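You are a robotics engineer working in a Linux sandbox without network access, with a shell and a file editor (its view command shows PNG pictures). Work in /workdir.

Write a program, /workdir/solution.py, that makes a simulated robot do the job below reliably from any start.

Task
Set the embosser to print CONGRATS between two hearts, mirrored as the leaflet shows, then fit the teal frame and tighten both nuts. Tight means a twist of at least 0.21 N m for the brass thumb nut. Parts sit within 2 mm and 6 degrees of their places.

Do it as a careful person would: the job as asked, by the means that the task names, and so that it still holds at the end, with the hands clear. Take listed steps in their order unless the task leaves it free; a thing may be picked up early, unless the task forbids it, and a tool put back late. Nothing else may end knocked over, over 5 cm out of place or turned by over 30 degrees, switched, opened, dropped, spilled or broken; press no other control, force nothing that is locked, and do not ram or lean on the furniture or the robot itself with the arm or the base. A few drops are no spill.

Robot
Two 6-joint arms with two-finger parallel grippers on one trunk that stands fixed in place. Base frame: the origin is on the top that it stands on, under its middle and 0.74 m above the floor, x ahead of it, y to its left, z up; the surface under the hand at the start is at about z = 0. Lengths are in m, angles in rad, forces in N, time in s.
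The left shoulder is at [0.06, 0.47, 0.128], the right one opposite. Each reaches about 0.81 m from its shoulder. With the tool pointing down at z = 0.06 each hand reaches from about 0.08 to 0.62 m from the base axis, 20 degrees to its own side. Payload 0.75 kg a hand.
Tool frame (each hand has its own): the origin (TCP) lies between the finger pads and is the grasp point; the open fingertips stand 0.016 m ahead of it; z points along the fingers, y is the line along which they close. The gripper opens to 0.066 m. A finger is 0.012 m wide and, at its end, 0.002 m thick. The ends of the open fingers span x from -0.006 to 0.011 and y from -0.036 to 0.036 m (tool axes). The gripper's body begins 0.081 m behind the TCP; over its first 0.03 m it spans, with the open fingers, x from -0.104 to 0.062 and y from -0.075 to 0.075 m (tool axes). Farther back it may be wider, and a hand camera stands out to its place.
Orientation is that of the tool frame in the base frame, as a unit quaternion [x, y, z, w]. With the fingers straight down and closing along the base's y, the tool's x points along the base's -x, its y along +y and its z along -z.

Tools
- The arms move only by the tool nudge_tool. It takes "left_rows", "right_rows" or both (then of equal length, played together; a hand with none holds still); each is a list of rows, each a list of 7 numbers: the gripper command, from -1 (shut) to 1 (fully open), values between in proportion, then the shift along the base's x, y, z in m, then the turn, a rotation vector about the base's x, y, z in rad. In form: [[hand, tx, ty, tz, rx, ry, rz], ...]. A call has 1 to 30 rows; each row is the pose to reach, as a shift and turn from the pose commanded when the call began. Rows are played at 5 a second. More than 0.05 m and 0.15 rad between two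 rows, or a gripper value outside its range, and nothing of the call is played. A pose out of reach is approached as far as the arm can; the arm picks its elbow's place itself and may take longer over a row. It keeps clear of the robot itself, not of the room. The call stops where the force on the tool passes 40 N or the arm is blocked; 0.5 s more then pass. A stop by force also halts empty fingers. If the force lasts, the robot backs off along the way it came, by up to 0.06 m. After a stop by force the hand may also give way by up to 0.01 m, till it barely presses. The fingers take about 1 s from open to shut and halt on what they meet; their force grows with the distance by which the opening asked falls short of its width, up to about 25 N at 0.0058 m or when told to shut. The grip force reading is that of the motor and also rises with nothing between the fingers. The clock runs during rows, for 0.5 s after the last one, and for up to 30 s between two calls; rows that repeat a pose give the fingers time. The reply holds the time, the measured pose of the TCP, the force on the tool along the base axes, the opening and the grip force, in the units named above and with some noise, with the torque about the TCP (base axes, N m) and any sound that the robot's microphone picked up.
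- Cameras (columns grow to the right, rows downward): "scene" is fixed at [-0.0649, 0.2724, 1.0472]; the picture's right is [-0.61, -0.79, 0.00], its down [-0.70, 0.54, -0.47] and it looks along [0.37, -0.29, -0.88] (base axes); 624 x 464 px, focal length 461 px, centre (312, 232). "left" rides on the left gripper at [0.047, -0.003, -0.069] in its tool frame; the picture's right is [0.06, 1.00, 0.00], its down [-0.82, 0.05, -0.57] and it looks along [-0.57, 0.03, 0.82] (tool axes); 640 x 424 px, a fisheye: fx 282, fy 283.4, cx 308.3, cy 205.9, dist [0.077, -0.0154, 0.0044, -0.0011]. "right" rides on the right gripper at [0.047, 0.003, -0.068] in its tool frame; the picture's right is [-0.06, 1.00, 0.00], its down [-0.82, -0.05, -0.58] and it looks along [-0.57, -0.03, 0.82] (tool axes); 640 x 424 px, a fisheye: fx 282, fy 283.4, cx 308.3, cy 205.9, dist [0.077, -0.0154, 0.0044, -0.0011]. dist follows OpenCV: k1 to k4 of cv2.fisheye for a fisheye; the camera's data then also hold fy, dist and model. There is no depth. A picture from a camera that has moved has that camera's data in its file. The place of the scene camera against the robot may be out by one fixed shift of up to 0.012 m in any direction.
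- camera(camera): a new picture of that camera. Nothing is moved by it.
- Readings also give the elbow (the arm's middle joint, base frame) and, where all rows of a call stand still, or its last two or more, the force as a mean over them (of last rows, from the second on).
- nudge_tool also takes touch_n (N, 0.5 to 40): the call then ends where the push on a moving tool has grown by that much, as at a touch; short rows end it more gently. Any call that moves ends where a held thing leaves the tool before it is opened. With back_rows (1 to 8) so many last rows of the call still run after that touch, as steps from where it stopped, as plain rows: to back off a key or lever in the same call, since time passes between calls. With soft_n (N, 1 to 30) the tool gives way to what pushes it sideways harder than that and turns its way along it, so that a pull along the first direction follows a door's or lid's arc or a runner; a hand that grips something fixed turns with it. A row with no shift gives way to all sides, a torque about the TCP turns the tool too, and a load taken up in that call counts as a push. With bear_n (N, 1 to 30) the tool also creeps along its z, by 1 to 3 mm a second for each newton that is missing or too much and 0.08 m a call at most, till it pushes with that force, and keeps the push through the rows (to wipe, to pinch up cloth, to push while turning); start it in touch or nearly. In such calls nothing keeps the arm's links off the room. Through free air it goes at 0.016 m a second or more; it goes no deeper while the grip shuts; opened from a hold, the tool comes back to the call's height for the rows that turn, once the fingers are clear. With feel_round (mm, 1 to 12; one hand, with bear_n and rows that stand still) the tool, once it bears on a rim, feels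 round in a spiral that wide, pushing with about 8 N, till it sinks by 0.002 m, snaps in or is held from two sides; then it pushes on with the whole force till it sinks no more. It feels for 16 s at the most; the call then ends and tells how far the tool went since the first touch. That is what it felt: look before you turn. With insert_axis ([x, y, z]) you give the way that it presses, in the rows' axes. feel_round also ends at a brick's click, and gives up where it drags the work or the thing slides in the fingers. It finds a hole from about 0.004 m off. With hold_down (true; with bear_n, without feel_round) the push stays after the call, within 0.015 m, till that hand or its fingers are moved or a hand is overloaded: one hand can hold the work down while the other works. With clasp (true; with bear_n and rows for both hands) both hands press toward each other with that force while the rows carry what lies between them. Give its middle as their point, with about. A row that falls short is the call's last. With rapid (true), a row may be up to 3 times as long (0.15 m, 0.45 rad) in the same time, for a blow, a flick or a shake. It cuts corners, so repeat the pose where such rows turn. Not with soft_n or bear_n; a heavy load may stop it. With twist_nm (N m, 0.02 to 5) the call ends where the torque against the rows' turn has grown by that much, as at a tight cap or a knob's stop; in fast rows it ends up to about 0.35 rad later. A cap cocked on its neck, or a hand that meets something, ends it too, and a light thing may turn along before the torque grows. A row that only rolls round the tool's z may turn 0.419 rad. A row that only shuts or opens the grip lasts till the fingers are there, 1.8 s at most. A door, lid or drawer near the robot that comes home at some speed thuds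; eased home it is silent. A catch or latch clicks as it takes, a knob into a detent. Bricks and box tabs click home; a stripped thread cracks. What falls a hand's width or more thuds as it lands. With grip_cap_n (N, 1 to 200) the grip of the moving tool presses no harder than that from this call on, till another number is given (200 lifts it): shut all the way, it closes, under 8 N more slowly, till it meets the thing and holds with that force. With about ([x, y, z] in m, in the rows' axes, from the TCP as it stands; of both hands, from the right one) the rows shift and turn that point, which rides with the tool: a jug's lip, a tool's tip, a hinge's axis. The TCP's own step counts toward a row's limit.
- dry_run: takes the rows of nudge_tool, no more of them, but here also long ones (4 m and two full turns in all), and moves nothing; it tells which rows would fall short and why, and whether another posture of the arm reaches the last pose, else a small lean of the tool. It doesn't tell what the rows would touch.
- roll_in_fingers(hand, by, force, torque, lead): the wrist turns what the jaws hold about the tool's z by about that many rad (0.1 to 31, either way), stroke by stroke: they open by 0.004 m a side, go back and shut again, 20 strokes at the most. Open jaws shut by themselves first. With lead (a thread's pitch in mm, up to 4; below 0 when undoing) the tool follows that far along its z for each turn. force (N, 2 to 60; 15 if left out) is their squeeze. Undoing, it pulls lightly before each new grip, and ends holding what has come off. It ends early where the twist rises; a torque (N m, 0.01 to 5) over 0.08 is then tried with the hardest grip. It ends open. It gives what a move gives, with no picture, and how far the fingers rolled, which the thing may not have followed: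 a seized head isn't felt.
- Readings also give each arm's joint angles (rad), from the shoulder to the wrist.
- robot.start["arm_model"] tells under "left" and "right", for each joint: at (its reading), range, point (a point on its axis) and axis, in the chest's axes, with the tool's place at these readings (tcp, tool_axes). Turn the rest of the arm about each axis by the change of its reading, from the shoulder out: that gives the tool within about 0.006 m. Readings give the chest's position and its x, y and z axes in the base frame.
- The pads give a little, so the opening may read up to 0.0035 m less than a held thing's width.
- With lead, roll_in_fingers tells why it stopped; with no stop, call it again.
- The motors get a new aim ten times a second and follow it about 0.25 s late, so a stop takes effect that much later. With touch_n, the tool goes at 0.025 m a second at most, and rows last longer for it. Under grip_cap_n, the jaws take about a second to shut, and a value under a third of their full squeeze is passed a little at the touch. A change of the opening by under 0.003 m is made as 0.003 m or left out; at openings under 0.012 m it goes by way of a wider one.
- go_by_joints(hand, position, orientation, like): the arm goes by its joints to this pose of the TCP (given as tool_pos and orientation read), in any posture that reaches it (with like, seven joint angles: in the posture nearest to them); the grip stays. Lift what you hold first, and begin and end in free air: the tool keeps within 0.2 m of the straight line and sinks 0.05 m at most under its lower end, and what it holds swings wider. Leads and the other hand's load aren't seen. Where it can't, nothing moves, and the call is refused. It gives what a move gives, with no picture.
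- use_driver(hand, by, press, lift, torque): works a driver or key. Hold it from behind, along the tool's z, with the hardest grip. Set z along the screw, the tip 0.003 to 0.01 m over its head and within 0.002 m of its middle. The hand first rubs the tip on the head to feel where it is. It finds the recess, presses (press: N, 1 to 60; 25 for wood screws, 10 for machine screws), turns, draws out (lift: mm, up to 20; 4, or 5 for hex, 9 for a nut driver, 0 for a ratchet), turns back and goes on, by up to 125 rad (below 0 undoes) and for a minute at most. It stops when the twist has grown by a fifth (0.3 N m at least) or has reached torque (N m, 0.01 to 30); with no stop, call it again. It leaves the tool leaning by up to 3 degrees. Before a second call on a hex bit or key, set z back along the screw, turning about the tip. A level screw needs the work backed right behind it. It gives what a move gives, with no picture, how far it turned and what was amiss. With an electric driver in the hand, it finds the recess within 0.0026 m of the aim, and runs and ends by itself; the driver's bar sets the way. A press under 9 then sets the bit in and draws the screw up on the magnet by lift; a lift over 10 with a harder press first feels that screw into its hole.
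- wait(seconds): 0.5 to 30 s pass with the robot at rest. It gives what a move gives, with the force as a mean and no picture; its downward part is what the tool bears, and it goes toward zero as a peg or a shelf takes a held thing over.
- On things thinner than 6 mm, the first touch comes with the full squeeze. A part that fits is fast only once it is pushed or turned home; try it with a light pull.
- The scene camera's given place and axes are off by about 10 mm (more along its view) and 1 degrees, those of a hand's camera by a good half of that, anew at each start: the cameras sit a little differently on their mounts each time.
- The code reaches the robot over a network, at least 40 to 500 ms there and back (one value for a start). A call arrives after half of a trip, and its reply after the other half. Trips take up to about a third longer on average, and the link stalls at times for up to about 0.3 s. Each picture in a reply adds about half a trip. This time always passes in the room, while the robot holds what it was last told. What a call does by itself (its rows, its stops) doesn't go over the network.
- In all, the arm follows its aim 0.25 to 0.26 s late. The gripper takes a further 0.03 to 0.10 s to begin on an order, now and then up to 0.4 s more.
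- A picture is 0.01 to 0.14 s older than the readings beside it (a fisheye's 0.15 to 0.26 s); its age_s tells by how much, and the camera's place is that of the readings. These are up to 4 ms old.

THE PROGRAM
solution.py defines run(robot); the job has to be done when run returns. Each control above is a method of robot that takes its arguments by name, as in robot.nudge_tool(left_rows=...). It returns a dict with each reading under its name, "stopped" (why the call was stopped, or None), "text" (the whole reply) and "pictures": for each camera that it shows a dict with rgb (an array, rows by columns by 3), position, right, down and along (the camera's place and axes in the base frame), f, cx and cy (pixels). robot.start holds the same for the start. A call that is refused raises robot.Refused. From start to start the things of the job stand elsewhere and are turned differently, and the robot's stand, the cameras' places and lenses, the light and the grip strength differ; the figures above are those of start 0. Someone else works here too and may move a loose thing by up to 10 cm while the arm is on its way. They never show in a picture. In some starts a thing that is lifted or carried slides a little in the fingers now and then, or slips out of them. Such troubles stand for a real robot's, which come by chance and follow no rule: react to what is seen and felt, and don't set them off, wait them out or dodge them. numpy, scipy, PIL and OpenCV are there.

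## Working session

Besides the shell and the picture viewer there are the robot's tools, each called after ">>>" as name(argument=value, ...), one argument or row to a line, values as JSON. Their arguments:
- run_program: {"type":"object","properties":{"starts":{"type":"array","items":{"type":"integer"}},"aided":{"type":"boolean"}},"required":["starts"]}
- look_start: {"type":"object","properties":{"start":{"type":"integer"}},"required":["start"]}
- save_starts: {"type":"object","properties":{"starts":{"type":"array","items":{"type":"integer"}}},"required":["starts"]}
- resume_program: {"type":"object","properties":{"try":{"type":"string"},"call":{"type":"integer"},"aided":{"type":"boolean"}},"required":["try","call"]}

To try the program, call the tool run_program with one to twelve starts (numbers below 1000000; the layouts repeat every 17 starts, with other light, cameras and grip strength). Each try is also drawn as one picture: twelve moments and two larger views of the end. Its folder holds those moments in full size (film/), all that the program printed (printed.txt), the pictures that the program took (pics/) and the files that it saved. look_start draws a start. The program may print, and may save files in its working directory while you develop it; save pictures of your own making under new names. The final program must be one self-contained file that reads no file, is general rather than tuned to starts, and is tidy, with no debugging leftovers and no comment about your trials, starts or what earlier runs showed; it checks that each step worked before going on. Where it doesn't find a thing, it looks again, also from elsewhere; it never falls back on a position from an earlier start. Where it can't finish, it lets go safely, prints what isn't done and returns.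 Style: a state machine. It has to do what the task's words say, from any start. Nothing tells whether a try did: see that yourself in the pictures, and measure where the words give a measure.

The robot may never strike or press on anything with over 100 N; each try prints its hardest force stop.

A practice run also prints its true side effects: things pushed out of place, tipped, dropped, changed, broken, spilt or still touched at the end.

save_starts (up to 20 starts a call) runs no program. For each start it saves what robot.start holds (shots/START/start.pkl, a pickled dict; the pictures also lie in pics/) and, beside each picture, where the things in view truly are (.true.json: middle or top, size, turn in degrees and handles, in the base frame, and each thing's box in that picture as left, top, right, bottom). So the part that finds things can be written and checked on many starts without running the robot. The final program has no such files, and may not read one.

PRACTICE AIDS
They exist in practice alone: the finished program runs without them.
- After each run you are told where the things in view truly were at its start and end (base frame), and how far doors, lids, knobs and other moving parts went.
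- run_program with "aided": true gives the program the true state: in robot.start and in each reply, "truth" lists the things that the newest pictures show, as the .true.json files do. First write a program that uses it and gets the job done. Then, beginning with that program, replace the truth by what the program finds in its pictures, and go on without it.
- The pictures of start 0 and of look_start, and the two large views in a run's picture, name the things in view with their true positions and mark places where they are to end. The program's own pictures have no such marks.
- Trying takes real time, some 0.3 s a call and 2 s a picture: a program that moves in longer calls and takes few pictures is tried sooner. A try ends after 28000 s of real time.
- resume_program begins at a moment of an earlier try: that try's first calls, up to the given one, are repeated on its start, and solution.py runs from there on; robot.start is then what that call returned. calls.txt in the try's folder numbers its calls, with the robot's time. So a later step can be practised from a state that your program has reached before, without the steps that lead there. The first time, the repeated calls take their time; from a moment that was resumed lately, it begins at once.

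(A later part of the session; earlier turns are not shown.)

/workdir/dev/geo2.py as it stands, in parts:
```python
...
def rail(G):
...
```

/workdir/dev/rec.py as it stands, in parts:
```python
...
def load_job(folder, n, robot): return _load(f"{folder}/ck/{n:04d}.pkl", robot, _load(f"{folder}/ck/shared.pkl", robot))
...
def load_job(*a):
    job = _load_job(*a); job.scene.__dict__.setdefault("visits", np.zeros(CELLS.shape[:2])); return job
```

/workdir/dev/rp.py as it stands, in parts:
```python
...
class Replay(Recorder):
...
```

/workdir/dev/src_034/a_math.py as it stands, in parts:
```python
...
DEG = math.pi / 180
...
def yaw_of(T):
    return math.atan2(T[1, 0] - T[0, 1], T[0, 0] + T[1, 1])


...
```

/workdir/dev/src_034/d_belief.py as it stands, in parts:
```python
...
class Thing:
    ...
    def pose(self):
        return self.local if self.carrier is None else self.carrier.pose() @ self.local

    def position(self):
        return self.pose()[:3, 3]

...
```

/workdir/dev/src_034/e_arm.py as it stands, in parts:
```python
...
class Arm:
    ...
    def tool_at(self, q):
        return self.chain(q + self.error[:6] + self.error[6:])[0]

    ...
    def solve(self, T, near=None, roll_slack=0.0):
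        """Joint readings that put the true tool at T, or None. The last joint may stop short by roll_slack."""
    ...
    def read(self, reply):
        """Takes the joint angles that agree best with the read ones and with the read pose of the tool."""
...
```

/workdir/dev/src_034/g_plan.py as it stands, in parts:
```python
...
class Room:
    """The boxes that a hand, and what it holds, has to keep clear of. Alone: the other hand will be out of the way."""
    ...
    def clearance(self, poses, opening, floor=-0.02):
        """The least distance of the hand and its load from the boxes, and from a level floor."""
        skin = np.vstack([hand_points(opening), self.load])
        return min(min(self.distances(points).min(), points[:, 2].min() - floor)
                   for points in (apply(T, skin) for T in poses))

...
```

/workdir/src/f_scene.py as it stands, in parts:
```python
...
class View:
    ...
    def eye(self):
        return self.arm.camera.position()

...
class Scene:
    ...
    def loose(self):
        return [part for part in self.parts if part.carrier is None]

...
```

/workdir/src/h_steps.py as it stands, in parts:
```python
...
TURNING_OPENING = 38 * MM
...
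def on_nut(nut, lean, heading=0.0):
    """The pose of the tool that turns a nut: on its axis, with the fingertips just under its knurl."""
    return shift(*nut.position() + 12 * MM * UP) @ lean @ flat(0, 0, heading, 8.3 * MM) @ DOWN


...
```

>>> run_program(
  starts=[68,69,71,72,73,74,76,77,79,81,82,84],
)

```text
start 68: the program ran to its end; ended at 1641 s after 671 calls; force stops 0; side effects: none; picture: runs/035_start68/film.png
truly, at the start (base frame, m): embosser rail middle [0.312, -0.127, 0.021], turned -89.0 degrees; heart tile middle [0.224, -0.059, 0.013], turned 88.0 degrees; letter c tile middle [0.252, 0.169, 0.013], turned -141.0 degrees; letter o tile middle [0.213, -0.189, 0.013], turned -85.0 degrees; letter n tile middle [0.226, 0.067, 0.013], turned 113.0 degrees; letter g tile middle [0.25, 0.225, 0.013], turned -159.0 degrees; letter r tile middle [0.17, -0.336, 0.013], turned -38.0 degrees; letter a tile middle [0.094, -0.205, 0.013], turned -20.0 degrees; letter t tile middle [0.166, -0.389, 0.013], turned -26.0 degrees; letter s tile middle [0.145, -0.136, 0.013], turned -135.0 degrees; heart tile middle [0.103, 0.011, 0.013], turned -133.0 degrees; clamp frame middle [0.4, -0.142, 0.005], turned -88.0 degrees; brass thumb nut middle [0.292, 0.106, 0.009], turned -1.0 degrees; brass thumb nut middle [0.277, -0.343, 0.009], turned -9.0 degrees; paper crimper leaflet middle [0.539, 0.475, 0.133], turned -90.0 degrees; hand wheel middle [0.403, 0.475, 0.014], turned 90.0 degrees
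truly, at the end (base frame, m): embosser rail middle [0.307, -0.127, 0.021], turned -89.0 degrees; heart tile middle [0.308, -0.222, 0.027], turned -89.0 degrees; letter c tile middle [0.307, -0.201, 0.027], turned -89.0 degrees; letter o tile middle [0.307, -0.18, 0.027], turned -89.0 degrees; letter n tile middle [0.307, -0.159, 0.027], turned 91.0 degrees; letter g tile middle [0.306, -0.138, 0.027], turned -89.0 degrees; letter r tile middle [0.306, -0.117, 0.027], turned -89.0 degrees; letter a tile middle [0.306, -0.096, 0.027], turned -89.0 degrees; letter t tile middle [0.305, -0.075, 0.027], turned -89.0 degrees; letter s tile middle [0.305, -0.054, 0.027], turned 91.0 degrees; heart tile middle [0.305, -0.033, 0.027], turned -88.0 degrees; clamp frame middle [0.307, -0.127, 0.025], turned -89.0 degrees; brass thumb nut middle [0.304, 0.016, 0.039], turned 1.0 degrees; brass thumb nut middle [0.309, -0.27, 0.039], turned 167.0 degrees; hand wheel middle [0.403, 0.475, 0.014], turned 90.0 degrees; drive roller middle [0.379, 0.296, 0.068], turned -90.0 degrees
truly, parts that move: pink fudge box inner wall turns from 90 (shut) to 0 (open) degrees: -0 at the start, -0 to -0 on the way, -0 at the end
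the right nut holds a twist of 0.26 N m
the left nut holds a twist of 0.28 N m
the job is done
errors [array([ 1.1,  0.1, -0.3, -2.1,  1.3, -2.8]), array([-0.6, -0.1,  0.1,  0.7,  2.9,  1.1])] clock 1640.8

start 69: the program ran to its end; ended at 1370 s after 617 calls; force stops 0; side effects: none; picture: runs/035_start69/film.png
truly, at the start (base frame, m): embosser rail middle [0.301, -0.098, 0.021], turned -95.0 degrees; heart tile middle [0.181, 0.106, 0.013], turned 96.0 degrees; letter c tile middle [0.134, -0.292, 0.013], turned 25.0 degrees; letter o tile middle [0.195, -0.187, 0.013], turned -36.0 degrees; letter n tile middle [0.202, -0.02, 0.013], turned -112.0 degrees; letter g tile middle [0.16, 0.062, 0.013], turned -6.0 degrees; letter r tile middle [0.431, -0.468, 0.013], turned 11.0 degrees; letter a tile middle [0.161, -0.139, 0.013], turned -134.0 degrees; letter t tile middle [0.377, -0.477, 0.013], turned 66.0 degrees; letter s tile middle [0.174, -0.093, 0.013], turned -167.0 degrees; heart tile middle [0.27, 0.139, 0.013], turned 31.0 degrees; clamp frame middle [0.387, -0.123, 0.005], turned -88.0 degrees; brass thumb nut middle [0.398, 0.092, 0.009], turned 82.0 degrees; brass thumb nut middle [0.405, -0.379, 0.009], turned -153.0 degrees; spacer sleeve middle [0.379, 0.234, 0.066], turned -90.0 degrees; brass bush middle [0.317, 0.234, 0.027], turned -90.0 degrees
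truly, at the end (base frame, m): embosser rail middle [0.288, -0.095, 0.021], turned -97.0 degrees; heart tile middle [0.276, -0.189, 0.027], turned -97.0 degrees; letter c tile middle [0.279, -0.168, 0.027], turned -97.0 degrees; letter o tile middle [0.281, -0.147, 0.027], turned -97.0 degrees; letter n tile middle [0.284, -0.127, 0.027], turned 83.0 degrees; letter g tile middle [0.287, -0.106, 0.027], turned -97.0 degrees; letter r tile middle [0.289, -0.084, 0.027], turned -97.0 degrees; letter a tile middle [0.292, -0.064, 0.027], turned -98.0 degrees; letter t tile middle [0.295, -0.044, 0.027], turned -97.0 degrees; letter s tile middle [0.298, -0.022, 0.027], turned 83.0 degrees; heart tile middle [0.3, -0.001, 0.027], turned -97.0 degrees; clamp frame middle [0.288, -0.095, 0.025], turned -97.0 degrees; brass thumb nut middle [0.307, 0.047, 0.039], turned 10.0 degrees; brass thumb nut middle [0.27, -0.237, 0.039], turned 13.0 degrees; hand wheel middle [0.403, 0.475, 0.014], turned 90.0 degrees; bearing plate middle [0.193, 0.475, 0.005], turned -90.0 degrees
truly, parts that move: pink fudge box inner wall turns from 90 (shut) to 0 (open) degrees: -0 at the start, -0 to -0 on the way, -0 at the end; pink fudge box left front ear turns from 90 (shut) to 0 (open) degrees: -0 at the start, -0 to -0 on the way, -0 at the end
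GRASP: the fingers did not close on the part for tile 7 (A)
the right nut holds a twist of 0.28 N m
the left nut holds a twist of 0.28 N m
the job is done
errors [array([ 0.1,  0.1,  0.2, -1.1, -0.6, -1. ]), array([-1. , -0.5,  0.4,  3.2, -1.1, -0.4])] clock 1369.4

start 71: the program ran to its end; ended at 1571 s after 654 calls; force stops 0; side effects: none; picture: runs/035_start71/film.png
truly, at the start (base frame, m): embosser rail middle [0.401, -0.125, 0.021], turned -90.0 degrees; heart tile middle [0.32, -0.114, 0.013], turned 168.0 degrees; letter c tile middle [0.381, -0.322, 0.013], turned -175.0 degrees; letter o tile middle [0.306, -0.169, 0.013], turned 26.0 degrees; letter n tile middle [0.377, 0.1, 0.013], turned 95.0 degrees; letter g tile middle [0.345, 0.147, 0.013], turned -51.0 degrees; letter r tile middle [0.298, -0.39, 0.013], turned -135.0 degrees; letter a tile middle [0.196, -0.346, 0.013], turned 24.0 degrees; letter t tile middle [0.555, -0.428, 0.013], turned -40.0 degrees; letter s tile middle [0.195, 0.007, 0.013], turned -178.0 degrees; heart tile middle [0.213, -0.269, 0.013], turned -89.0 degrees; clamp frame middle [0.5, -0.161, 0.005], turned -93.0 degrees; brass thumb nut middle [0.5, 0.039, 0.009], turned 137.0 degrees; brass thumb nut middle [0.613, -0.379, 0.009], turned 78.0 degrees; letter p tile middle [0.443, -0.35, 0.013], turned -97.0 degrees; brass bush middle [0.417, 0.234, 0.027], turned -90.0 degrees
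truly, at the end (base frame, m): embosser rail middle [0.397, -0.123, 0.021], turned -90.0 degrees; heart tile middle [0.397, -0.218, 0.027], turned -90.0 degrees; letter c tile middle [0.397, -0.196, 0.027], turned -90.0 degrees; letter o tile middle [0.397, -0.176, 0.027], turned -91.0 degrees; letter n tile middle [0.397, -0.154, 0.027], turned -90.0 degrees; letter g tile middle [0.398, -0.133, 0.027], turned -90.0 degrees; letter r tile middle [0.398, -0.113, 0.027], turned -90.0 degrees; letter a tile middle [0.398, -0.092, 0.027], turned -90.0 degrees; letter t tile middle [0.398, -0.071, 0.027], turned -90.0 degrees; letter s tile middle [0.398, -0.05, 0.027], turned -90.0 degrees; heart tile middle [0.398, -0.029, 0.027], turned -90.0 degrees; clamp frame middle [0.398, -0.122, 0.025], turned -91.0 degrees; brass thumb nut middle [0.399, 0.02, 0.039], turned 45.0 degrees; brass thumb nut middle [0.396, -0.266, 0.039], turned -169.0 degrees; letter p tile middle [0.443, -0.35, 0.013], turned -97.0 degrees; pink fudge box inner wall middle [0.325, -0.654, 0.002], turned to -0.0 degrees (shut 90.0, open 0.0)
truly, parts that move: pink fudge box inner wall turns from 90 (shut) to 0 (open) degrees: -0 at the start, -0 to -0 on the way, -0 at the end; pink fudge box wall top turns from 90 (shut) to 0 (open) degrees: -0 at the start, -0 to -0 on the way, -0 at the end
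the right nut holds a twist of 0.28 N m
the left nut holds a twist of 0.28 N m
the job is done
errors [array([ 1.7, -0. , -0.1, -3.8, -1.4, -3. ]), array([ 0.4,  0.3, -0.6, -1.3,  0.4, -1.9])] clock 1570.6

start 72: the program ran to its end; ended at 1481 s after 622 calls; force stops 0; side effects: none; picture: runs/035_start72/film.png
truly, at the start (base frame, m): embosser rail middle [0.306, -0.111, 0.021], turned -90.0 degrees; heart tile middle [0.17, -0.013, 0.013], turned -70.0 degrees; letter c tile middle [0.346, -0.506, 0.013], turned -105.0 degrees; letter o tile middle [0.116, -0.335, 0.013], turned 176.0 degrees; letter n tile middle [0.225, -0.216, 0.013], turned -37.0 degrees; letter g tile middle [0.425, 0.165, 0.013], turned 170.0 degrees; letter r tile middle [0.13, -0.266, 0.013], turned -7.0 degrees; letter a tile middle [0.215, -0.166, 0.013], turned 62.0 degrees; letter t tile middle [0.231, -0.328, 0.013], turned 167.0 degrees; letter s tile middle [0.169, -0.069, 0.013], turned -146.0 degrees; heart tile middle [0.306, 0.117, 0.013], turned -130.0 degrees; clamp frame middle [0.393, -0.145, 0.005], turned -90.0 degrees; brass thumb nut middle [0.376, 0.089, 0.009], turned 16.0 degrees; brass thumb nut middle [0.284, -0.369, 0.009], turned 85.0 degrees; letter p tile middle [0.343, -0.35, 0.013], turned -97.0 degrees; spacer sleeve middle [0.379, 0.234, 0.066], turned -90.0 degrees
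truly, at the end (base frame, m): embosser rail middle [0.306, -0.112, 0.021], turned -91.0 degrees; heart tile middle [0.304, -0.206, 0.027], turned -91.0 degrees; letter c tile middle [0.304, -0.185, 0.027], turned -91.0 degrees; letter o tile middle [0.305, -0.164, 0.027], turned 89.0 degrees; letter n tile middle [0.305, -0.143, 0.027], turned -91.0 degrees; letter g tile middle [0.306, -0.122, 0.027], turned -91.0 degrees; letter r tile middle [0.306, -0.101, 0.027], turned -91.0 degrees; letter a tile middle [0.306, -0.08, 0.027], turned -91.0 degrees; letter t tile middle [0.307, -0.059, 0.027], turned -91.0 degrees; letter s tile middle [0.307, -0.038, 0.027], turned 89.0 degrees; heart tile middle [0.308, -0.017, 0.027], turned -91.0 degrees; clamp frame middle [0.306, -0.111, 0.025], turned -92.0 degrees; brass thumb nut middle [0.309, 0.031, 0.039], turned -50.0 degrees; brass thumb nut middle [0.303, -0.255, 0.039], turned -99.0 degrees; drive roller middle [0.379, 0.296, 0.068], turned -90.0 degrees; letter p tile middle [0.343, -0.35, 0.013], turned -97.0 degrees
truly, parts that move: pink fudge box inner wall turns from 90 (shut) to 0 (open) degrees: -0 at the start, -0 to -0 on the way, -0 at the end; pink fudge box wall top turns from 90 (shut) to 0 (open) degrees: -0 at the start, -0 to -0 on the way, -0 at the end
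the right nut holds a twist of 0.28 N m
the left nut holds a twist of 0.28 N m
the job is done
errors [array([ 0.5,  0. , -0.2, -0.9,  0. , -1.5]), array([-1.5, -0.6,  0.5,  3.3,  0.9, -0.9])] clock 1481.2

start 73: the program ran to its end; ended at 1438 s after 543 calls; force stops 0; side effects: none; picture: runs/035_start73/film.png
truly, at the start (base frame, m): embosser rail middle [0.344, -0.213, 0.021], turned 92.0 degrees; heart tile middle [0.138, -0.164, 0.013], turned -142.0 degrees; letter c tile middle [0.303, -0.426, 0.013], turned 82.0 degrees; letter o tile middle [0.25, -0.557, 0.013], turned -41.0 degrees; letter n tile middle [0.253, -0.168, 0.013], turned -50.0 degrees; letter g tile middle [0.226, 0.041, 0.013], turned -110.0 degrees; letter r tile middle [0.198, -0.265, 0.013], turned -140.0 degrees; letter a tile middle [0.277, -0.09, 0.013], turned 146.0 degrees; letter t tile middle [0.319, -0.503, 0.013], turned -87.0 degrees; letter s tile middle [0.153, -0.106, 0.013], turned 108.0 degrees; heart tile middle [0.34, -0.002, 0.013], turned 93.0 degrees; clamp frame middle [0.455, -0.178, 0.005], turned -91.0 degrees; brass thumb nut middle [0.491, 0.113, 0.009], turned -20.0 degrees; brass thumb nut middle [0.467, -0.392, 0.009], turned 103.0 degrees; idle roller middle [0.429, 0.604, 0.061], turned -90.0 degrees; hand wheel middle [0.453, 0.425, 0.014], turned 90.0 degrees
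truly, at the end (base frame, m): embosser rail middle [0.333, -0.215, 0.021], turned 94.0 degrees; heart tile middle [0.325, -0.121, 0.027], turned -85.0 degrees; letter c tile middle [0.338, -0.289, 0.027], turned -86.0 degrees; letter o tile middle [0.336, -0.268, 0.027], turned -86.0 degrees; letter n tile middle [0.334, -0.247, 0.027], turned -86.0 degrees; letter g tile middle [0.333, -0.226, 0.027], turned -86.0 degrees; letter r tile middle [0.331, -0.205, 0.027], turned -86.0 degrees; letter a tile middle [0.33, -0.184, 0.027], turned -86.0 degrees; letter t tile middle [0.329, -0.163, 0.027], turned -86.0 degrees; letter s tile middle [0.327, -0.142, 0.027], turned 94.0 degrees; heart tile middle [0.339, -0.309, 0.027], turned -86.0 degrees; clamp frame middle [0.332, -0.215, 0.025], turned -86.0 degrees; brass thumb nut middle [0.322, -0.073, 0.039], turned 157.0 degrees; brass thumb nut middle [0.343, -0.358, 0.039], turned -50.0 degrees; bearing plate middle [0.243, 0.425, 0.005], turned -90.0 degrees; steel thumb nut middle [0.283, 0.565, 0.009], turned 90.0 degrees
truly, parts that move: pink fudge box inner wall turns from 90 (shut) to 0 (open) degrees: -0 at the start, -0 to -0 on the way, -0 at the end; pink fudge box wall top turns from 90 (shut) to 0 (open) degrees: -0 at the start, -0 to -0 on the way, -0 at the end
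the right nut holds a twist of 0.28 N m
the left nut holds a twist of 0.28 N m
the job is done
errors [array([ 0.9,  0.2, -0.2, -2.7, -0.2,  3.5]), array([-0.5,  0.2, -1. ,  1.6,  0.7,  1.4])] clock 1437.5

start 74: the program ran to its end; ended at 1328 s after 595 calls; force stops 0; side effects: none; picture: runs/035_start74/film.png
truly, at the start (base frame, m): embosser rail middle [0.411, -0.162, 0.021], turned -91.0 degrees; heart tile middle [0.176, 0.048, 0.013], turned 179.0 degrees; letter c tile middle [0.236, -0.315, 0.013], turned -162.0 degrees; letter o tile middle [0.5, -0.471, 0.013], turned 80.0 degrees; letter n tile middle [0.25, -0.123, 0.013], turned 101.0 degrees; letter g tile middle [0.335, 0.041, 0.013], turned 54.0 degrees; letter r tile middle [0.34, -0.142, 0.013], turned -88.0 degrees; letter a tile middle [0.289, -0.221, 0.013], turned -175.0 degrees; letter t tile middle [0.615, -0.417, 0.013], turned -29.0 degrees; letter s tile middle [0.157, -0.17, 0.013], turned 103.0 degrees; heart tile middle [0.297, -0.098, 0.013], turned -21.0 degrees; clamp frame middle [0.49, -0.124, 0.005], turned -88.0 degrees; brass thumb nut middle [0.388, 0.123, 0.009], turned 123.0 degrees; brass thumb nut middle [0.4, -0.49, 0.009], turned 60.0 degrees; hand wheel middle [0.503, 0.475, 0.014], turned 90.0 degrees; bearing plate middle [0.293, 0.475, 0.005], turned -90.0 degrees
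truly, at the end (base frame, m): embosser rail middle [0.404, -0.165, 0.021], turned -89.0 degrees; heart tile middle [0.402, -0.071, 0.027], turned -89.0 degrees; letter c tile middle [0.405, -0.238, 0.027], turned -89.0 degrees; letter o tile middle [0.405, -0.217, 0.027], turned 91.0 degrees; letter n tile middle [0.404, -0.196, 0.027], turned 91.0 degrees; letter g tile middle [0.404, -0.176, 0.027], turned -89.0 degrees; letter r tile middle [0.403, -0.155, 0.027], turned -89.0 degrees; letter a tile middle [0.403, -0.134, 0.027], turned -89.0 degrees; letter t tile middle [0.403, -0.113, 0.027], turned -89.0 degrees; letter s tile middle [0.402, -0.092, 0.027], turned 91.0 degrees; heart tile middle [0.405, -0.259, 0.027], turned -89.0 degrees; clamp frame middle [0.404, -0.164, 0.025], turned -89.0 degrees; brass thumb nut middle [0.401, -0.022, 0.039], turned -27.0 degrees; brass thumb nut middle [0.406, -0.308, 0.039], turned -124.0 degrees; bearing plate middle [0.293, 0.475, 0.005], turned -90.0 degrees; steel thumb nut middle [0.333, 0.335, 0.009], turned 90.0 degrees
truly, parts that move: pink fudge box inner wall turns from 90 (shut) to 0 (open) degrees: -0 at the start, -0 to -0 on the way, -0 at the end; pink fudge box wall top turns from 90 (shut) to 0 (open) degrees: -0 at the start, -0 to -0 on the way, -0 at the end; pink fudge box left front ear turns from 90 (shut) to 0 (open) degrees: -0 at the start, -0 to -0 on the way, -0 at the end
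the right nut holds a twist of 0.28 N m
the left nut holds a twist of 0.28 N m
the job is done
errors [array([-1.4, -0.4, -0. ,  3.3, -0.2, -1.4]), array([ 0.9, -0.5,  0.4, -1.9, -2.2, -1.6])] clock 1327.9

start 76: the program ran to its end; ended at 1265 s after 575 calls; force stops 0; side effects: none; picture: runs/035_start76/film.png
truly, at the start (base frame, m): embosser rail middle [0.307, -0.14, 0.021], turned -88.0 degrees; heart tile middle [0.085, -0.124, 0.013], turned -25.0 degrees; letter c tile middle [0.204, -0.154, 0.013], turned 103.0 degrees; letter o tile middle [0.07, -0.281, 0.013], turned -179.0 degrees; letter n tile middle [0.128, -0.136, 0.013], turned 175.0 degrees; letter g tile middle [0.164, 0.099, 0.013], turned 20.0 degrees; letter r tile middle [0.238, -0.262, 0.013], turned -174.0 degrees; letter a tile middle [0.211, -0.112, 0.013], turned 109.0 degrees; letter t tile middle [0.23, -0.445, 0.013], turned 157.0 degrees; letter s tile middle [0.252, 0.063, 0.013], turned 31.0 degrees; heart tile middle [0.145, -0.081, 0.013], turned 58.0 degrees; clamp frame middle [0.394, -0.143, 0.005], turned -92.0 degrees; brass thumb nut middle [0.323, 0.095, 0.009], turned 88.0 degrees; brass thumb nut middle [0.415, -0.404, 0.009], turned 68.0 degrees; letter p tile middle [0.343, -0.35, 0.013], turned -97.0 degrees; spacer sleeve middle [0.379, 0.234, 0.066], turned -90.0 degrees
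truly, at the end (base frame, m): embosser rail middle [0.308, -0.14, 0.021], turned -89.0 degrees; heart tile middle [0.305, -0.046, 0.027], turned -89.0 degrees; letter c tile middle [0.309, -0.214, 0.027], turned -89.0 degrees; letter o tile middle [0.309, -0.192, 0.027], turned 91.0 degrees; letter n tile middle [0.308, -0.171, 0.027], turned 91.0 degrees; letter g tile middle [0.308, -0.15, 0.027], turned -89.0 degrees; letter r tile middle [0.307, -0.129, 0.027], turned -89.0 degrees; letter a tile middle [0.306, -0.108, 0.027], turned -89.0 degrees; letter t tile middle [0.306, -0.088, 0.027], turned -89.0 degrees; letter s tile middle [0.305, -0.067, 0.027], turned 91.0 degrees; heart tile middle [0.31, -0.234, 0.027], turned -89.0 degrees; clamp frame middle [0.308, -0.139, 0.025], turned -89.0 degrees; brass thumb nut middle [0.304, 0.003, 0.039], turned 28.0 degrees; brass thumb nut middle [0.311, -0.283, 0.039], turned -111.0 degrees; hand wheel middle [0.403, 0.475, 0.014], turned 90.0 degrees; drive roller middle [0.379, 0.296, 0.068], turned -90.0 degrees
truly, parts that move: pink fudge box inner wall turns from 90 (shut) to 0 (open) degrees: -0 at the start, -0 to -0 on the way, -0 at the end
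the right nut holds a twist of 0.28 N m
the left nut holds a twist of 0.28 N m
the job is done
errors [array([-0.4, -0.1, -0.5,  1.1,  1.7,  1.3]), array([ 1.4,  0.8, -0.5, -4.4,  0.9,  1.6])] clock 1265.2

start 77: the program ran to its end; ended at 1341 s after 578 calls; force stops 0; side effects: none; picture: runs/035_start77/film.png
truly, at the start (base frame, m): embosser rail middle [0.319, -0.169, 0.021], turned -88.0 degrees; heart tile middle [0.163, -0.049, 0.013], turned 27.0 degrees; letter c tile middle [0.187, -0.185, 0.013], turned 54.0 degrees; letter o tile middle [0.043, -0.204, 0.013], turned 0.0 degrees; letter n tile middle [0.232, -0.133, 0.013], turned 80.0 degrees; letter g tile middle [0.21, -0.08, 0.013], turned 63.0 degrees; letter r tile middle [0.144, -0.366, 0.013], turned -46.0 degrees; letter a tile middle [0.194, 0.059, 0.013], turned 13.0 degrees; letter t tile middle [0.181, -0.246, 0.013], turned -158.0 degrees; letter s tile middle [0.236, 0.035, 0.013], turned -157.0 degrees; heart tile middle [0.211, -0.473, 0.013], turned 116.0 degrees; clamp frame middle [0.4, -0.189, 0.005], turned -91.0 degrees; brass thumb nut middle [0.307, 0.069, 0.009], turned 85.0 degrees; brass thumb nut middle [0.414, -0.405, 0.009], turned 115.0 degrees; spacer sleeve middle [0.379, 0.184, 0.066], turned -90.0 degrees; brass bush middle [0.317, 0.184, 0.027], turned -90.0 degrees
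truly, at the end (base frame, m): embosser rail middle [0.301, -0.173, 0.021], turned -85.0 degrees; heart tile middle [0.309, -0.267, 0.027], turned -85.0 degrees; letter c tile middle [0.307, -0.246, 0.027], turned -85.0 degrees; letter o tile middle [0.305, -0.225, 0.027], turned -85.0 degrees; letter n tile middle [0.303, -0.204, 0.027], turned 95.0 degrees; letter g tile middle [0.301, -0.183, 0.027], turned -85.0 degrees; letter r tile middle [0.299, -0.162, 0.027], turned -85.0 degrees; letter a tile middle [0.298, -0.142, 0.027], turned -85.0 degrees; letter t tile middle [0.296, -0.121, 0.027], turned -85.0 degrees; letter s tile middle [0.294, -0.1, 0.027], turned 95.0 degrees; heart tile middle [0.292, -0.079, 0.027], turned -85.0 degrees; clamp frame middle [0.3, -0.173, 0.025], turned -85.0 degrees; brass thumb nut middle [0.288, -0.031, 0.039], turned -123.0 degrees; brass thumb nut middle [0.313, -0.316, 0.039], turned 173.0 degrees; letter p tile middle [0.343, -0.4, 0.013], turned -97.0 degrees; hand wheel middle [0.403, 0.425, 0.014], turned 90.0 degrees
the right nut holds a twist of 0.28 N m
TIGHTEN: the nut does not show on its stud
not done: the left nut
there is no room to turn the left nut
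errors [array([ 0.8,  0.2, -0.4, -2. , -0.2, -2.2]), array([-0.4, -0.2, -0.2,  0.8, -0.2,  3.3])] clock 1340.6

start 79: the program ran to its end; ended at 1457 s after 650 calls; force stops 0; side effects: none; picture: runs/035_start79/film.png
truly, at the start (base frame, m): embosser rail middle [0.365, -0.081, 0.021], turned 94.0 degrees; heart tile middle [0.134, -0.093, 0.013], turned -25.0 degrees; letter c tile middle [0.219, -0.224, 0.013], turned -35.0 degrees; letter o tile middle [0.296, -0.106, 0.013], turned 154.0 degrees; letter n tile middle [0.327, 0.129, 0.013], turned 178.0 degrees; letter g tile middle [0.276, -0.209, 0.013], turned -57.0 degrees; letter r tile middle [0.221, -0.344, 0.013], turned -157.0 degrees; letter a tile middle [0.268, -0.409, 0.013], turned -19.0 degrees; letter t tile middle [0.388, -0.355, 0.013], turned 136.0 degrees; letter s tile middle [0.256, -0.019, 0.013], turned -146.0 degrees; heart tile middle [0.196, -0.109, 0.013], turned 37.0 degrees; clamp frame middle [0.477, -0.122, 0.005], turned -96.0 degrees; brass thumb nut middle [0.585, 0.172, 0.009], turned -168.0 degrees; brass thumb nut middle [0.503, -0.414, 0.009], turned 92.0 degrees; letter e tile middle [0.288, -0.265, 0.013], turned -86.0 degrees; brass bush middle [0.417, 0.234, 0.027], turned -90.0 degrees
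truly, at the end (base frame, m): embosser rail middle [0.368, -0.081, 0.021], turned 95.0 degrees; heart tile middle [0.36, 0.013, 0.027], turned -85.0 degrees; letter c tile middle [0.375, -0.154, 0.027], turned -85.0 degrees; letter o tile middle [0.373, -0.133, 0.027], turned 95.0 degrees; letter n tile middle [0.371, -0.112, 0.027], turned 95.0 degrees; letter g tile middle [0.369, -0.091, 0.027], turned -85.0 degrees; letter r tile middle [0.367, -0.07, 0.027], turned -85.0 degrees; letter a tile middle [0.365, -0.049, 0.027], turned -85.0 degrees; letter t tile middle [0.364, -0.029, 0.027], turned -85.0 degrees; letter s tile middle [0.362, -0.008, 0.027], turned 95.0 degrees; heart tile middle [0.376, -0.175, 0.027], turned -85.0 degrees; clamp frame middle [0.368, -0.08, 0.025], turned -85.0 degrees; brass thumb nut middle [0.356, 0.062, 0.039], turned 13.0 degrees; brass thumb nut middle [0.38, -0.223, 0.039], turned -87.0 degrees; steel thumb nut middle [0.333, 0.335, 0.009], turned 90.0 degrees; brass bush middle [0.417, 0.296, 0.027], turned -90.0 degrees
truly, parts that move: pink fudge box inner wall turns from 90 (shut) to 0 (open) degrees: -0 at the start, -0 to -0 on the way, -0 at the end; pink fudge box wall top turns from 90 (shut) to 0 (open) degrees: -0 at the start, -0 to -0 on the way, -0 at the end
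the right nut holds a twist of 0.28 N m
the left nut holds a twist of 0.28 N m
the job is done
errors [array([ 2. , -0.2,  0.1, -4.3, -2.1,  0.5]), array([ 0.6,  0.3, -0.6, -2.4,  0.3,  2.4])] clock 1457.3

start 81: the program ran to its end; ended at 1552 s after 609 calls; force stops 0; side effects: none; picture: runs/035_start81/film.png
truly, at the start (base frame, m): embosser rail middle [0.323, -0.154, 0.021], turned -92.0 degrees; heart tile middle [0.323, 0.053, 0.013], turned -108.0 degrees; letter c tile middle [0.025, -0.094, 0.013], turned 75.0 degrees; letter o tile middle [0.361, -0.503, 0.013], turned 84.0 degrees; letter n tile middle [0.244, 0.07, 0.013], turned -114.0 degrees; letter g tile middle [0.202, -0.225, 0.013], turned 70.0 degrees; letter r tile middle [0.2, -0.447, 0.013], turned -161.0 degrees; letter a tile middle [0.385, -0.439, 0.013], turned -107.0 degrees; letter t tile middle [0.25, -0.216, 0.013], turned 76.0 degrees; letter s tile middle [0.233, -0.073, 0.013], turned 91.0 degrees; heart tile middle [0.161, -0.158, 0.013], turned 40.0 degrees; clamp frame middle [0.393, -0.145, 0.005], turned -90.0 degrees; brass thumb nut middle [0.464, 0.12, 0.009], turned 7.0 degrees; brass thumb nut middle [0.411, -0.361, 0.009], turned 76.0 degrees; paper crimper leaflet middle [0.539, 0.475, 0.133], turned -90.0 degrees; hand wheel middle [0.403, 0.475, 0.014], turned 90.0 degrees
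truly, at the end (base frame, m): embosser rail middle [0.321, -0.153, 0.021], turned -94.0 degrees; heart tile middle [0.328, -0.059, 0.027], turned -94.0 degrees; letter c tile middle [0.316, -0.227, 0.027], turned -94.0 degrees; letter o tile middle [0.318, -0.206, 0.027], turned 86.0 degrees; letter n tile middle [0.319, -0.185, 0.027], turned 86.0 degrees; letter g tile middle [0.32, -0.164, 0.027], turned -94.0 degrees; letter r tile middle [0.322, -0.143, 0.027], turned -93.0 degrees; letter a tile middle [0.324, -0.122, 0.027], turned -94.0 degrees; letter t tile middle [0.325, -0.101, 0.027], turned -94.0 degrees; letter s tile middle [0.326, -0.08, 0.027], turned 86.0 degrees; heart tile middle [0.315, -0.248, 0.027], turned -94.0 degrees; clamp frame middle [0.321, -0.153, 0.025], turned 86.0 degrees; brass thumb nut middle [0.331, -0.011, 0.039], turned 150.0 degrees; brass thumb nut middle [0.311, -0.296, 0.039], turned -112.0 degrees; hand wheel middle [0.403, 0.475, 0.014], turned 90.0 degrees; drive roller middle [0.379, 0.296, 0.068], turned -90.0 degrees
truly, parts that move: pink fudge box inner wall turns from 90 (shut) to 0 (open) degrees: -0 at the start, -0 to -0 on the way, -0 at the end
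the right nut holds a twist of 0.28 N m
the left nut holds a twist of 0.28 N m
the job is done
errors [array([ 3. ,  0.5, -0.3, -6.5, -1. ,  0.1]), array([ 0.8,  1. , -1.3, -3.2,  2.4,  2. ])] clock 1551.8

start 82: the program ran to its end; ended at 1256 s after 585 calls; force stops 0; side effects: none; picture: runs/035_start82/film.png
truly, at the start (base frame, m): embosser rail middle [0.295, -0.153, 0.021], turned -90.0 degrees; heart tile middle [0.161, -0.185, 0.013], turned -8.0 degrees; letter c tile middle [0.229, -0.344, 0.013], turned 136.0 degrees; letter o tile middle [0.217, -0.181, 0.013], turned 24.0 degrees; letter n tile middle [0.187, 0.06, 0.013], turned 120.0 degrees; letter g tile middle [0.424, 0.093, 0.013], turned 23.0 degrees; letter r tile middle [0.189, -0.131, 0.013], turned -25.0 degrees; letter a tile middle [0.22, -0.036, 0.013], turned -98.0 degrees; letter t tile middle [0.161, -0.36, 0.013], turned 125.0 degrees; letter s tile middle [0.146, -0.012, 0.013], turned 141.0 degrees; heart tile middle [0.388, 0.137, 0.013], turned -110.0 degrees; clamp frame middle [0.398, -0.163, 0.005], turned -88.0 degrees; brass thumb nut middle [0.287, 0.092, 0.009], turned 128.0 degrees; brass thumb nut middle [0.395, -0.399, 0.009], turned -142.0 degrees; spacer sleeve middle [0.379, 0.234, 0.066], turned -90.0 degrees; brass bush middle [0.317, 0.234, 0.027], turned -90.0 degrees
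truly, at the end (base frame, m): embosser rail middle [0.29, -0.152, 0.021], turned -92.0 degrees; heart tile middle [0.287, -0.247, 0.027], turned -91.0 degrees; letter c tile middle [0.288, -0.225, 0.027], turned -92.0 degrees; letter o tile middle [0.289, -0.204, 0.027], turned -91.0 degrees; letter n tile middle [0.289, -0.184, 0.027], turned 89.0 degrees; letter g tile middle [0.289, -0.163, 0.027], turned -91.0 degrees; letter r tile middle [0.29, -0.142, 0.027], turned -92.0 degrees; letter a tile middle [0.291, -0.12, 0.027], turned -92.0 degrees; letter t tile middle [0.291, -0.099, 0.027], turned -92.0 degrees; letter s tile middle [0.291, -0.078, 0.027], turned 88.0 degrees; heart tile middle [0.292, -0.058, 0.027], turned -91.0 degrees; clamp frame middle [0.29, -0.151, 0.025], turned -91.0 degrees; brass thumb nut middle [0.294, -0.009, 0.039], turned 49.0 degrees; brass thumb nut middle [0.286, -0.295, 0.039], turned 34.0 degrees; hand wheel middle [0.403, 0.475, 0.014], turned 90.0 degrees; drive roller middle [0.379, 0.296, 0.068], turned -90.0 degrees
truly, parts that move: pink fudge box inner wall turns from 90 (shut) to 0 (open) degrees: -0 at the start, -0 to -0 on the way, -0 at the end; pink fudge box wall top turns from 90 (shut) to 0 (open) degrees: -0 at the start, -0 to -0 on the way, -0 at the end; pink fudge box left front ear turns from 90 (shut) to 0 (open) degrees: -0 at the start, -0 to -0 on the way, -0 at the end
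the right nut holds a twist of 0.28 N m
the left nut holds a twist of 0.28 N m
the job is done
errors [array([-1.3, -0.2,  0.1,  4.3,  0. , -0.5]), array([ 0.3, -0.4,  0.6, -2.1,  0.9,  2.8])] clock 1256.1

start 84: the program ran to its end; ended at 1407 s after 626 calls; force stops 0; side effects: none; picture: runs/035_start84/film.png
truly, at the start (base frame, m): embosser rail middle [0.403, -0.158, 0.021], turned -89.0 degrees; heart tile middle [0.232, -0.081, 0.013], turned -135.0 degrees; letter c tile middle [0.33, -0.128, 0.013], turned 48.0 degrees; letter o tile middle [0.367, -0.447, 0.013], turned -110.0 degrees; letter n tile middle [0.533, 0.11, 0.013], turned -153.0 degrees; letter g tile middle [0.453, 0.151, 0.013], turned -66.0 degrees; letter r tile middle [0.569, -0.435, 0.013], turned -160.0 degrees; letter a tile middle [0.295, -0.312, 0.013], turned 111.0 degrees; letter t tile middle [0.229, -0.432, 0.013], turned 170.0 degrees; letter s tile middle [0.337, 0.118, 0.013], turned -165.0 degrees; heart tile middle [0.296, -0.184, 0.013], turned 30.0 degrees; clamp frame middle [0.49, -0.159, 0.005], turned -83.0 degrees; brass thumb nut middle [0.427, 0.036, 0.009], turned 89.0 degrees; brass thumb nut middle [0.463, -0.422, 0.009], turned -171.0 degrees; letter e tile middle [0.288, -0.265, 0.013], turned -86.0 degrees; brass bush middle [0.417, 0.234, 0.027], turned -90.0 degrees
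truly, at the end (base frame, m): embosser rail middle [0.396, -0.161, 0.021], turned -91.0 degrees; heart tile middle [0.397, -0.067, 0.027], turned -91.0 degrees; letter c tile middle [0.395, -0.234, 0.027], turned -91.0 degrees; letter o tile middle [0.395, -0.213, 0.027], turned -91.0 degrees; letter n tile middle [0.396, -0.193, 0.027], turned 89.0 degrees; letter g tile middle [0.395, -0.171, 0.027], turned -91.0 degrees; letter r tile middle [0.395, -0.151, 0.027], turned -91.0 degrees; letter a tile middle [0.396, -0.129, 0.027], turned -91.0 degrees; letter t tile middle [0.396, -0.109, 0.027], turned -91.0 degrees; letter s tile middle [0.396, -0.087, 0.027], turned 89.0 degrees; heart tile middle [0.395, -0.255, 0.027], turned -91.0 degrees; clamp frame middle [0.396, -0.16, 0.025], turned -91.0 degrees; brass thumb nut middle [0.397, -0.018, 0.039], turned 50.0 degrees; brass thumb nut middle [0.394, -0.304, 0.039], turned 4.0 degrees; bearing plate middle [0.293, 0.475, 0.005], turned -90.0 degrees; steel thumb nut middle [0.333, 0.615, 0.009], turned 90.0 degrees
truly, parts that move: pink fudge box inner wall turns from 90 (shut) to 0 (open) degrees: -0 at the start, -0 to -0 on the way, -0 at the end; pink fudge box wall top turns from 90 (shut) to 0 (open) degrees: -0 at the start, -0 to -0 on the way, -0 at the end
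the right nut holds a twist of 0.28 N m
the left nut holds a twist of 0.28 N m
the job is done
errors [array([ 0.1,  0. ,  0.3, -4. ,  1.6, -2. ]), array([ 1.4,  0.4, -1.4, -0. , -2.8,  1.7])] clock 1406.7
```

```bash
cd /workdir; rm -rf dev/src_035; cp -r src dev/src_035; awk '/run_down the left nut/{f=1} f' runs/035_start77/trace.txt | cut -c1-150; grep -B6 -A12 "STOP" runs/035_start69/trace.txt | cut -c1-170
```

```text
450 t=1006 run_down the left nut right
   pic 454 right rail:12/12 frame:15/18! nut:53/64 ♥:20/20 parts EP
   pic 460 right rail:9/9 frame:10/10! nut:58/68 ♥:13/13! parts EP
   stroke 460 3.0 0.1 False [-0.1 -0.5 21. ] h 5.36
   pic 466 right rail:9/9 frame:11/12! nut:61/68 ♥:13/13! parts EP
   stroke 466 3.0 0.1 False [-0.4 -0.5 18.8] h 4.67
   pic 472 right rail:9/9 frame:11/13! nut:63/69 ♥:19/19! parts EP
   stroke 472 3.0 0.1 False [-0.4  0.4 20. ] h 4.14
   pic 479 right rail:10/10 frame:10/10! nut:60/68 ♥:9/9! parts EP
   stroke 479 3.0 0.1 False [-0.   0.4 20.1] h 3.45
   pic 484 right rail:10/10 frame:11/12! nut:61/68 ♥:10/10! parts EP
   stroke 484 3.0 0.1 False [-0.4 -0.6 19.8] h 2.98
   pic 490 right rail:11/11 frame:9/9! nut:59/67 ♥:7/7! parts EP
   stroke 490 3.0 0.1 False [-0.4 -0.4 18.9] h 2.49
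   pic 495 right rail:11/11 frame:8/8! nut:60/67 parts EP
   stroke 495 3.0 0.1 False [ 0.5  0.  19.5] h 1.84
   pic 500 right rail:11/11 frame:9/9! nut:61/68 ♥:7/7! parts EP
   stroke 500 3.0 0.1 False [-1.4  0.5 21.7] h 1.35
   pic 504 right rail:10/10 frame:10/11! nut:62/68 parts EP
   stroke 504 3.0 0.1 False [ 0.1 -0.3 19.2] h 0.84
   pic 511 right rail:11/11 frame:10/11! nut:60/68 parts EP
   stroke 511 2.2 0.1 False [-0.2 -0.2 18.4] h 0.47
   pic 515 right rail:12/12 frame:10/11! nut:59/68 parts EP
   stroke 515 2.2 0.1 False [-1.1 -0.2 19.1] h 0.10
   pic 519 right rail:12/12 frame:12/16! nut:60/68 parts EP
   stroke 519 2.2 0.1 False [-0.5 -1.  21.2] h -0.09
   pic 525 right rail:11/11 frame:12/16! nut:60/68 parts EP
   stroke 525 2.2 0.1 False [-0.3 -0.8 19.5] h -0.16
   pic 531 right rail:12/12 frame:13/16! nut:61/68 parts EP
   stroke 531 2.2 0.1 False [ 0.9 -0.4 19.4] h -0.32
   pic 536 right rail:12/12 frame:12/14! nut:61/68 parts EP
   stroke 536 2.2 0.1 True [-0.3 -0.1 19.6] h -0.33
536 t=1221 tighten the left nut right
   pic 544 right rail:15/15 nut:56/66 parts EP
   stroke 544 0.6 0.4 False [ 2.4 -0.7 17.6] h -0.45
   pic 549 right rail:13/13 frame:11/12! nut:60/67 parts EP
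   stroke 549 0.6 0.4 False [ 2.4  0.3 19.1] h -0.47
   pic 555 right rail:15/15 nut:57/67 parts EP
   stroke 555 0.6 0.4 False [ 1.5 -0.9 18.7] h -0.53
   pic 561 right rail:14/14 frame:10/10! nut:58/67 parts EP
   stroke 561 0.6 0.4 False [ 2.5  0.9 19.3] h -0.55
   pic 567 right rail:15/15 frame:16/16! nut:57/68 parts EP
   stroke 567 0.6 0.4 False [ 2.1 -0.3 19.3] h -0.49
   pic 572 right rail:0/16! frame:3/10! nut:16/66! parts EP
   STOP the nut does not show on its stud
572 t=1313 recover the left nut right
   pic 575 right rail:16/16 frame:22/33! nut:59/67 ♥:23/24 parts EP
575 t=1317 choose the left nut right
575 t=1317 verify the left nut right
   pic 576 right rail:16/16 frame:18/33! nut:61/67 ♥:23/25 parts EP
   done True [ 0.3 -0.1 -0.7  8.3  6.1  0. ]
576 t=1317 choose the left nut right
576 t=1317 run_down the left nut right
576 t=1317 finish the left nut right
   done True [ 0.2 -0.2 -0.3 -1.6 -5.8 -2.2]
204 t=406 choose tile 6 (R) right
   grip right [ 161.1 -140.1   -0.3] direct True cost 0.8 open 0.038 q [1.27, 0.17, 2.07, 0.02, 0.91, -2.63] cpu 0.1
204 t=406 approach tile 7 (A) right
   pic 208 right rail:23/25 ♥:10/17! parts P[A][S]nTn♥E
208 t=421 grasp tile 7 (A) right
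   STOP the fingers did not close on the part for tile 7 (A)
211 t=428 recover tile 7 (A) right
   pic 214 right rail:24/26 ♥:10/17! parts P[S]nTn♥E[A]
214 t=432 choose tile 7 (A) right
   grip right [116.9 -85.6  -0. ] direct True cost 0.0 open 0.038 q [1.42, 0.28, 1.9, 0.02, 0.97, -2.56] cpu 0.1
214 t=432 approach tile 7 (A) right
   pic 217 right rail:8/8! parts P[S]nTn♥E[A]
217 t=436 grasp tile 7 (A) right
   opening 0.0178
220 t=444 choose tile 7 (A) right
220 t=444 carry tile 7 (A) right
   pic 223 right rail:116/120 frame:47/58 G:62/69 N:65/90 O:64/86 A:58/76 parts PSnTn♥E held [ 1.3  0.  -0.1 -0.4  3.3  4. ]
223 t=458 seat tile 7 (A) right
```

```bash
cd /workdir; python3 dev/rp.py 035_start77 1 None 2 567 572 575 576; cat > dev/t67.py <<'E'
exec(open('/workdir/dev/rp.py').read().split("if __name__")[0])
np.set_printoptions(precision=1)
R=Replay('035_start77')
for n in (450,536,572,576):
    job=load_job('/workdir/runs/035_start77',n,R); s=job.scene
    print(n,'rail',s.rail.position()*1e3,yaw_of(s.rail.pose())/DEG,'nut',job.part.position()*1e3,[(p.kind,p.position()*1e3) for p in s.loose()], 'leaflet',s.leaflet.position()*1e3, job.step.tries)
    for arm in s.arms:
        room=Room(s,arm,[job.part],alone=True); q=arm.solve(on_nut(job.part,np.eye(4)),roll_slack=1)
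        if q is None: print(arm.side,None); continue
        print(arm.side,np.array([room.clearance([arm.tool_at(np.r_[q[:5],r])],TURNING_OPENING)*1e3 for r in np.arange(-2.9,2.95,.3)]))
print([(np.round(B[:2,3]*1e3),round(yaw_of(B)/DEG),lo*1e3,hi*1e3) for B,lo,hi in s.clutter])
for n in range(537,573):
    nm,k,r=R.log[n]
    if nm=='nudge_tool': print(n,len(k['right_rows']),k.get('twist_nm'),np.array(r['right_tool_pos'])*1e3,r['right_wrist_force'],r['right_torque'],r['right_opening'],r['stopped'])
E
python3 dev/t67.py
```

```text
450 rail [ 315.7 -170.5    0.2] -89.70565592015782 nut [314.7 -27.2  36.4] [('E', array([ 188.2, -315.6,   -0.9])), ('P', array([ 345.8, -401.2,   -0.4]))] leaflet [ 452.1 -165.7    3.5] 1.5
right [ 9.9  9.9  9.9 10.   9.9  9.9  9.9  9.9  9.9  9.9  9.9  9.9  9.9 10.   9.9  9.9  9.9  9.9  9.9  9.9]
left [ 9.9  9.9  9.9 10.   9.9  9.9  9.9  9.9  9.9  9.9  9.9  9.9  9.9 10.   9.9  9.9  9.9  9.9  9.9  9.9]
536 rail [ 309.1 -172.3   -0. ] -86.69211544264478 nut [300.5 -29.8  30.9] [('E', array([ 188.1, -315.5,   -0.8])), ('P', array([ 345.8, -401.2,   -0.4]))] leaflet [ 452.1 -165.7    3.4] 2.5
right [3.3 3.3 3.4 3.6 3.3 3.3 3.3 3.4 3.4 3.5 3.4 3.4 3.3 3.6 3.4 3.3 3.3 3.2 3.3 3.3]
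left [3.3 3.3 3.2 3.6 3.3 3.3 3.3 3.4 3.3 3.3 3.3 3.3 3.3 3.5 3.5 3.3 3.4 3.5 3.5 3.4]
572 rail [ 309.3 -172.7   -0.2] -86.8159127219143 nut [301.1 -30.1  30.7] [('E', array([ 188.1, -315.5,   -0.8])), ('P', array([ 345.8, -401.2,   -0.4]))] leaflet [ 452.1 -165.7    3.4] 2.5
right [3.2 3.2 3.3 3.4 3.1 3.1 3.2 3.2 3.3 3.3 3.3 3.2 3.2 3.5 3.2 3.1 3.1 3.1 3.1 3.2]
left [3.2 3.1 3.1 3.4 3.2 3.2 3.2 3.2 3.2 3.1 3.1 3.1 3.1 3.4 3.4 3.2 3.2 3.3 3.3 3.3]
576 rail [ 302.8 -173.6   -0.4] -84.99375659039728 nut [290.  -31.4  30.4] [('E', array([ 188.1, -315.5,   -0.8])), ('P', array([ 345.8, -401.2,   -0.4]))] leaflet [ 452.1 -165.7    3.4] 3.0
right [2.9 2.9 3.  3.2 2.8 2.9 2.9 2.9 3.  3.1 3.  3.  2.9 3.2 2.9 2.8 2.8 2.8 2.8 2.9]
left [2.9 2.9 2.8 3.2 3.  2.9 3.  3.  2.9 2.8 2.8 2.8 2.9 3.1 3.2 2.9 3.  3.1 3.1 3. ]
[(array([346., 212.]), 90, array([-66. , -52.7,  -0. ]), array([ 66. ,  52.7, 115. ])), (array([346., 212.]), 90, array([ 70., -60.,   0.]), array([400.,  60., 135.])), (array([351., 235.]), 83, array([-72.5, -58.2,  -0. ]), array([ 72.5,  58.2, 115. ])), (array([351., 235.]), 90, array([ 70., -60.,   0.]), array([400.,  60., 135.])), (array([349., 169.]), 22, array([-64.1, -25.4,  -0. ]), array([ 64.1,  25.4, 115. ])), (array([349., 169.]), 90, array([ 70., -60.,   0.]), array([400.,  60., 135.])), (array([315., 207.]), 93, array([-48.5, -42.5,  -0. ]), array([ 48.5,  42.5, 115. ])), (array([315., 207.]), 90, array([ 70., -60.,   0.]), array([400.,  60., 135.]))]
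537 2 None [297.8 -33.1  47.9] [6.0, 9.8, -1.7] [0.05, 0.02, -0.13] 0.0378 None
538 3 None [297.5 -34.1  48.1] [2.5, 4.4, -3.0] [0.11, 0.0, -0.15] 0.0378 None
539 2 None [297.5 -34.1  48.4] [0.8, 1.4, -2.6] [0.11, 0.0, -0.14] 0.0378 None
540 2 None [297.5 -33.9  48.6] [1.2, 2.5, -3.5] [0.06, 0.01, -0.11] 0.0378 None
541 26 0.4 [295.6 -32.4  48.9] [1.4, 3.8, 0.4] [0.04, 0.13, 0.35] 0.0268 None
542 2 None [296.  -32.6  49.1] [2.3, 3.7, -2.4] [0.07, 0.05, 0.07] 0.0378 None
543 4 None [296.8 -32.8  49.4] [0.6, 3.3, -2.4] [0.07, 0.01, -0.17] 0.0378 None
545 2 None [297.9 -33.2  49.8] [-2.8, -3.9, -1.5] [-0.05, -0.07, -0.1] 0.0378 None
546 26 0.4 [297.3 -32.4  50.4] [-2.8, -5.3, 0.2] [0.11, -0.08, 0.36] 0.0268 None
547 2 None [299.2 -32.   50.5] [1.3, 3.2, 0.0] [-0.06, -0.05, 0.1] 0.0378 None
548 4 None [299.9 -32.8  49.2] [5.1, 9.8, -0.7] [-0.12, 0.0, -0.07] 0.0378 None
550 2 None [299.6 -33.6  49.4] [3.7, 5.6, -2.9] [0.06, -0.11, 0.04] 0.0378 None
551 2 None [299.5 -33.6  49.5] [3.8, 5.8, -2.7] [0.02, -0.1, 0.01] 0.0378 None
552 26 0.4 [295.4 -32.4  49.9] [3.9, 7.2, -0.5] [-0.16, 0.18, 0.41] 0.0267 None
553 2 None [295.1 -32.7  50.1] [3.0, 4.0, -1.5] [-0.1, -0.01, 0.19] 0.0377 None
554 4 None [296.3 -32.2  49.5] [4.3, 9.5, -1.5] [0.09, -0.01, -0.14] 0.0377 None
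556 2 None [296.6 -31.6  49.9] [4.0, 8.3, -0.5] [-0.07, 0.05, -0.16] 0.0377 None
557 2 None [297.2 -32.9  49.7] [-0.9, -1.3, -0.6] [0.06, -0.11, -0.13] 0.0377 None
558 26 0.4 [297.  -32.4  50.5] [-3.1, -5.3, -0.6] [0.25, -0.13, 0.38] 0.0266 None
559 2 None [297.5 -32.3  50.6] [2.7, 3.3, -0.5] [-0.09, -0.06, 0.17] 0.0376 None
560 4 None [298.7 -31.9  50.7] [2.6, 3.3, -0.7] [-0.11, 0.05, -0.13] 0.0376 None
562 2 None [297.4 -34.8  48. ] [6.8, 11.3, -1.5] [-0.04, 0.07, -0.1] 0.0376 None
563 3 None [298.2 -33.6  50. ] [-3.5, -5.4, -3.1] [0.06, 0.0, -0.15] 0.0376 None
564 26 0.4 [300.2 -32.1  51.7] [0.7, -1.4, 0.6] [0.15, -0.1, 0.45] 0.0263 None
565 2 None [300.2 -32.8  51.7] [0.1, -1.7, -2.3] [0.09, -0.07, 0.09] 0.0383 None
566 4 None [299.6 -32.   52.1] [-3.5, -6.0, -1.9] [0.13, -0.01, -0.15] 0.0383 None
568 2 None [299.6 -32.   51.9] [5.2, 8.2, -1.3] [-0.04, 0.09, -0.05] 0.0383 None
569 26 0.4 [297.3 -32.8  51.5] [-0.8, -1.0, -0.5] [0.06, -0.15, -0.03] 0.0242 None
570 2 None [296.7 -33.8  52.3] [-3.0, -5.9, -2.2] [0.06, -0.09, 0.01] 0.0382 None
571 4 None [297.9 -32.1  52.3] [5.5, 8.7, -0.7] [-0.09, 0.06, -0.12] 0.0382 None
```

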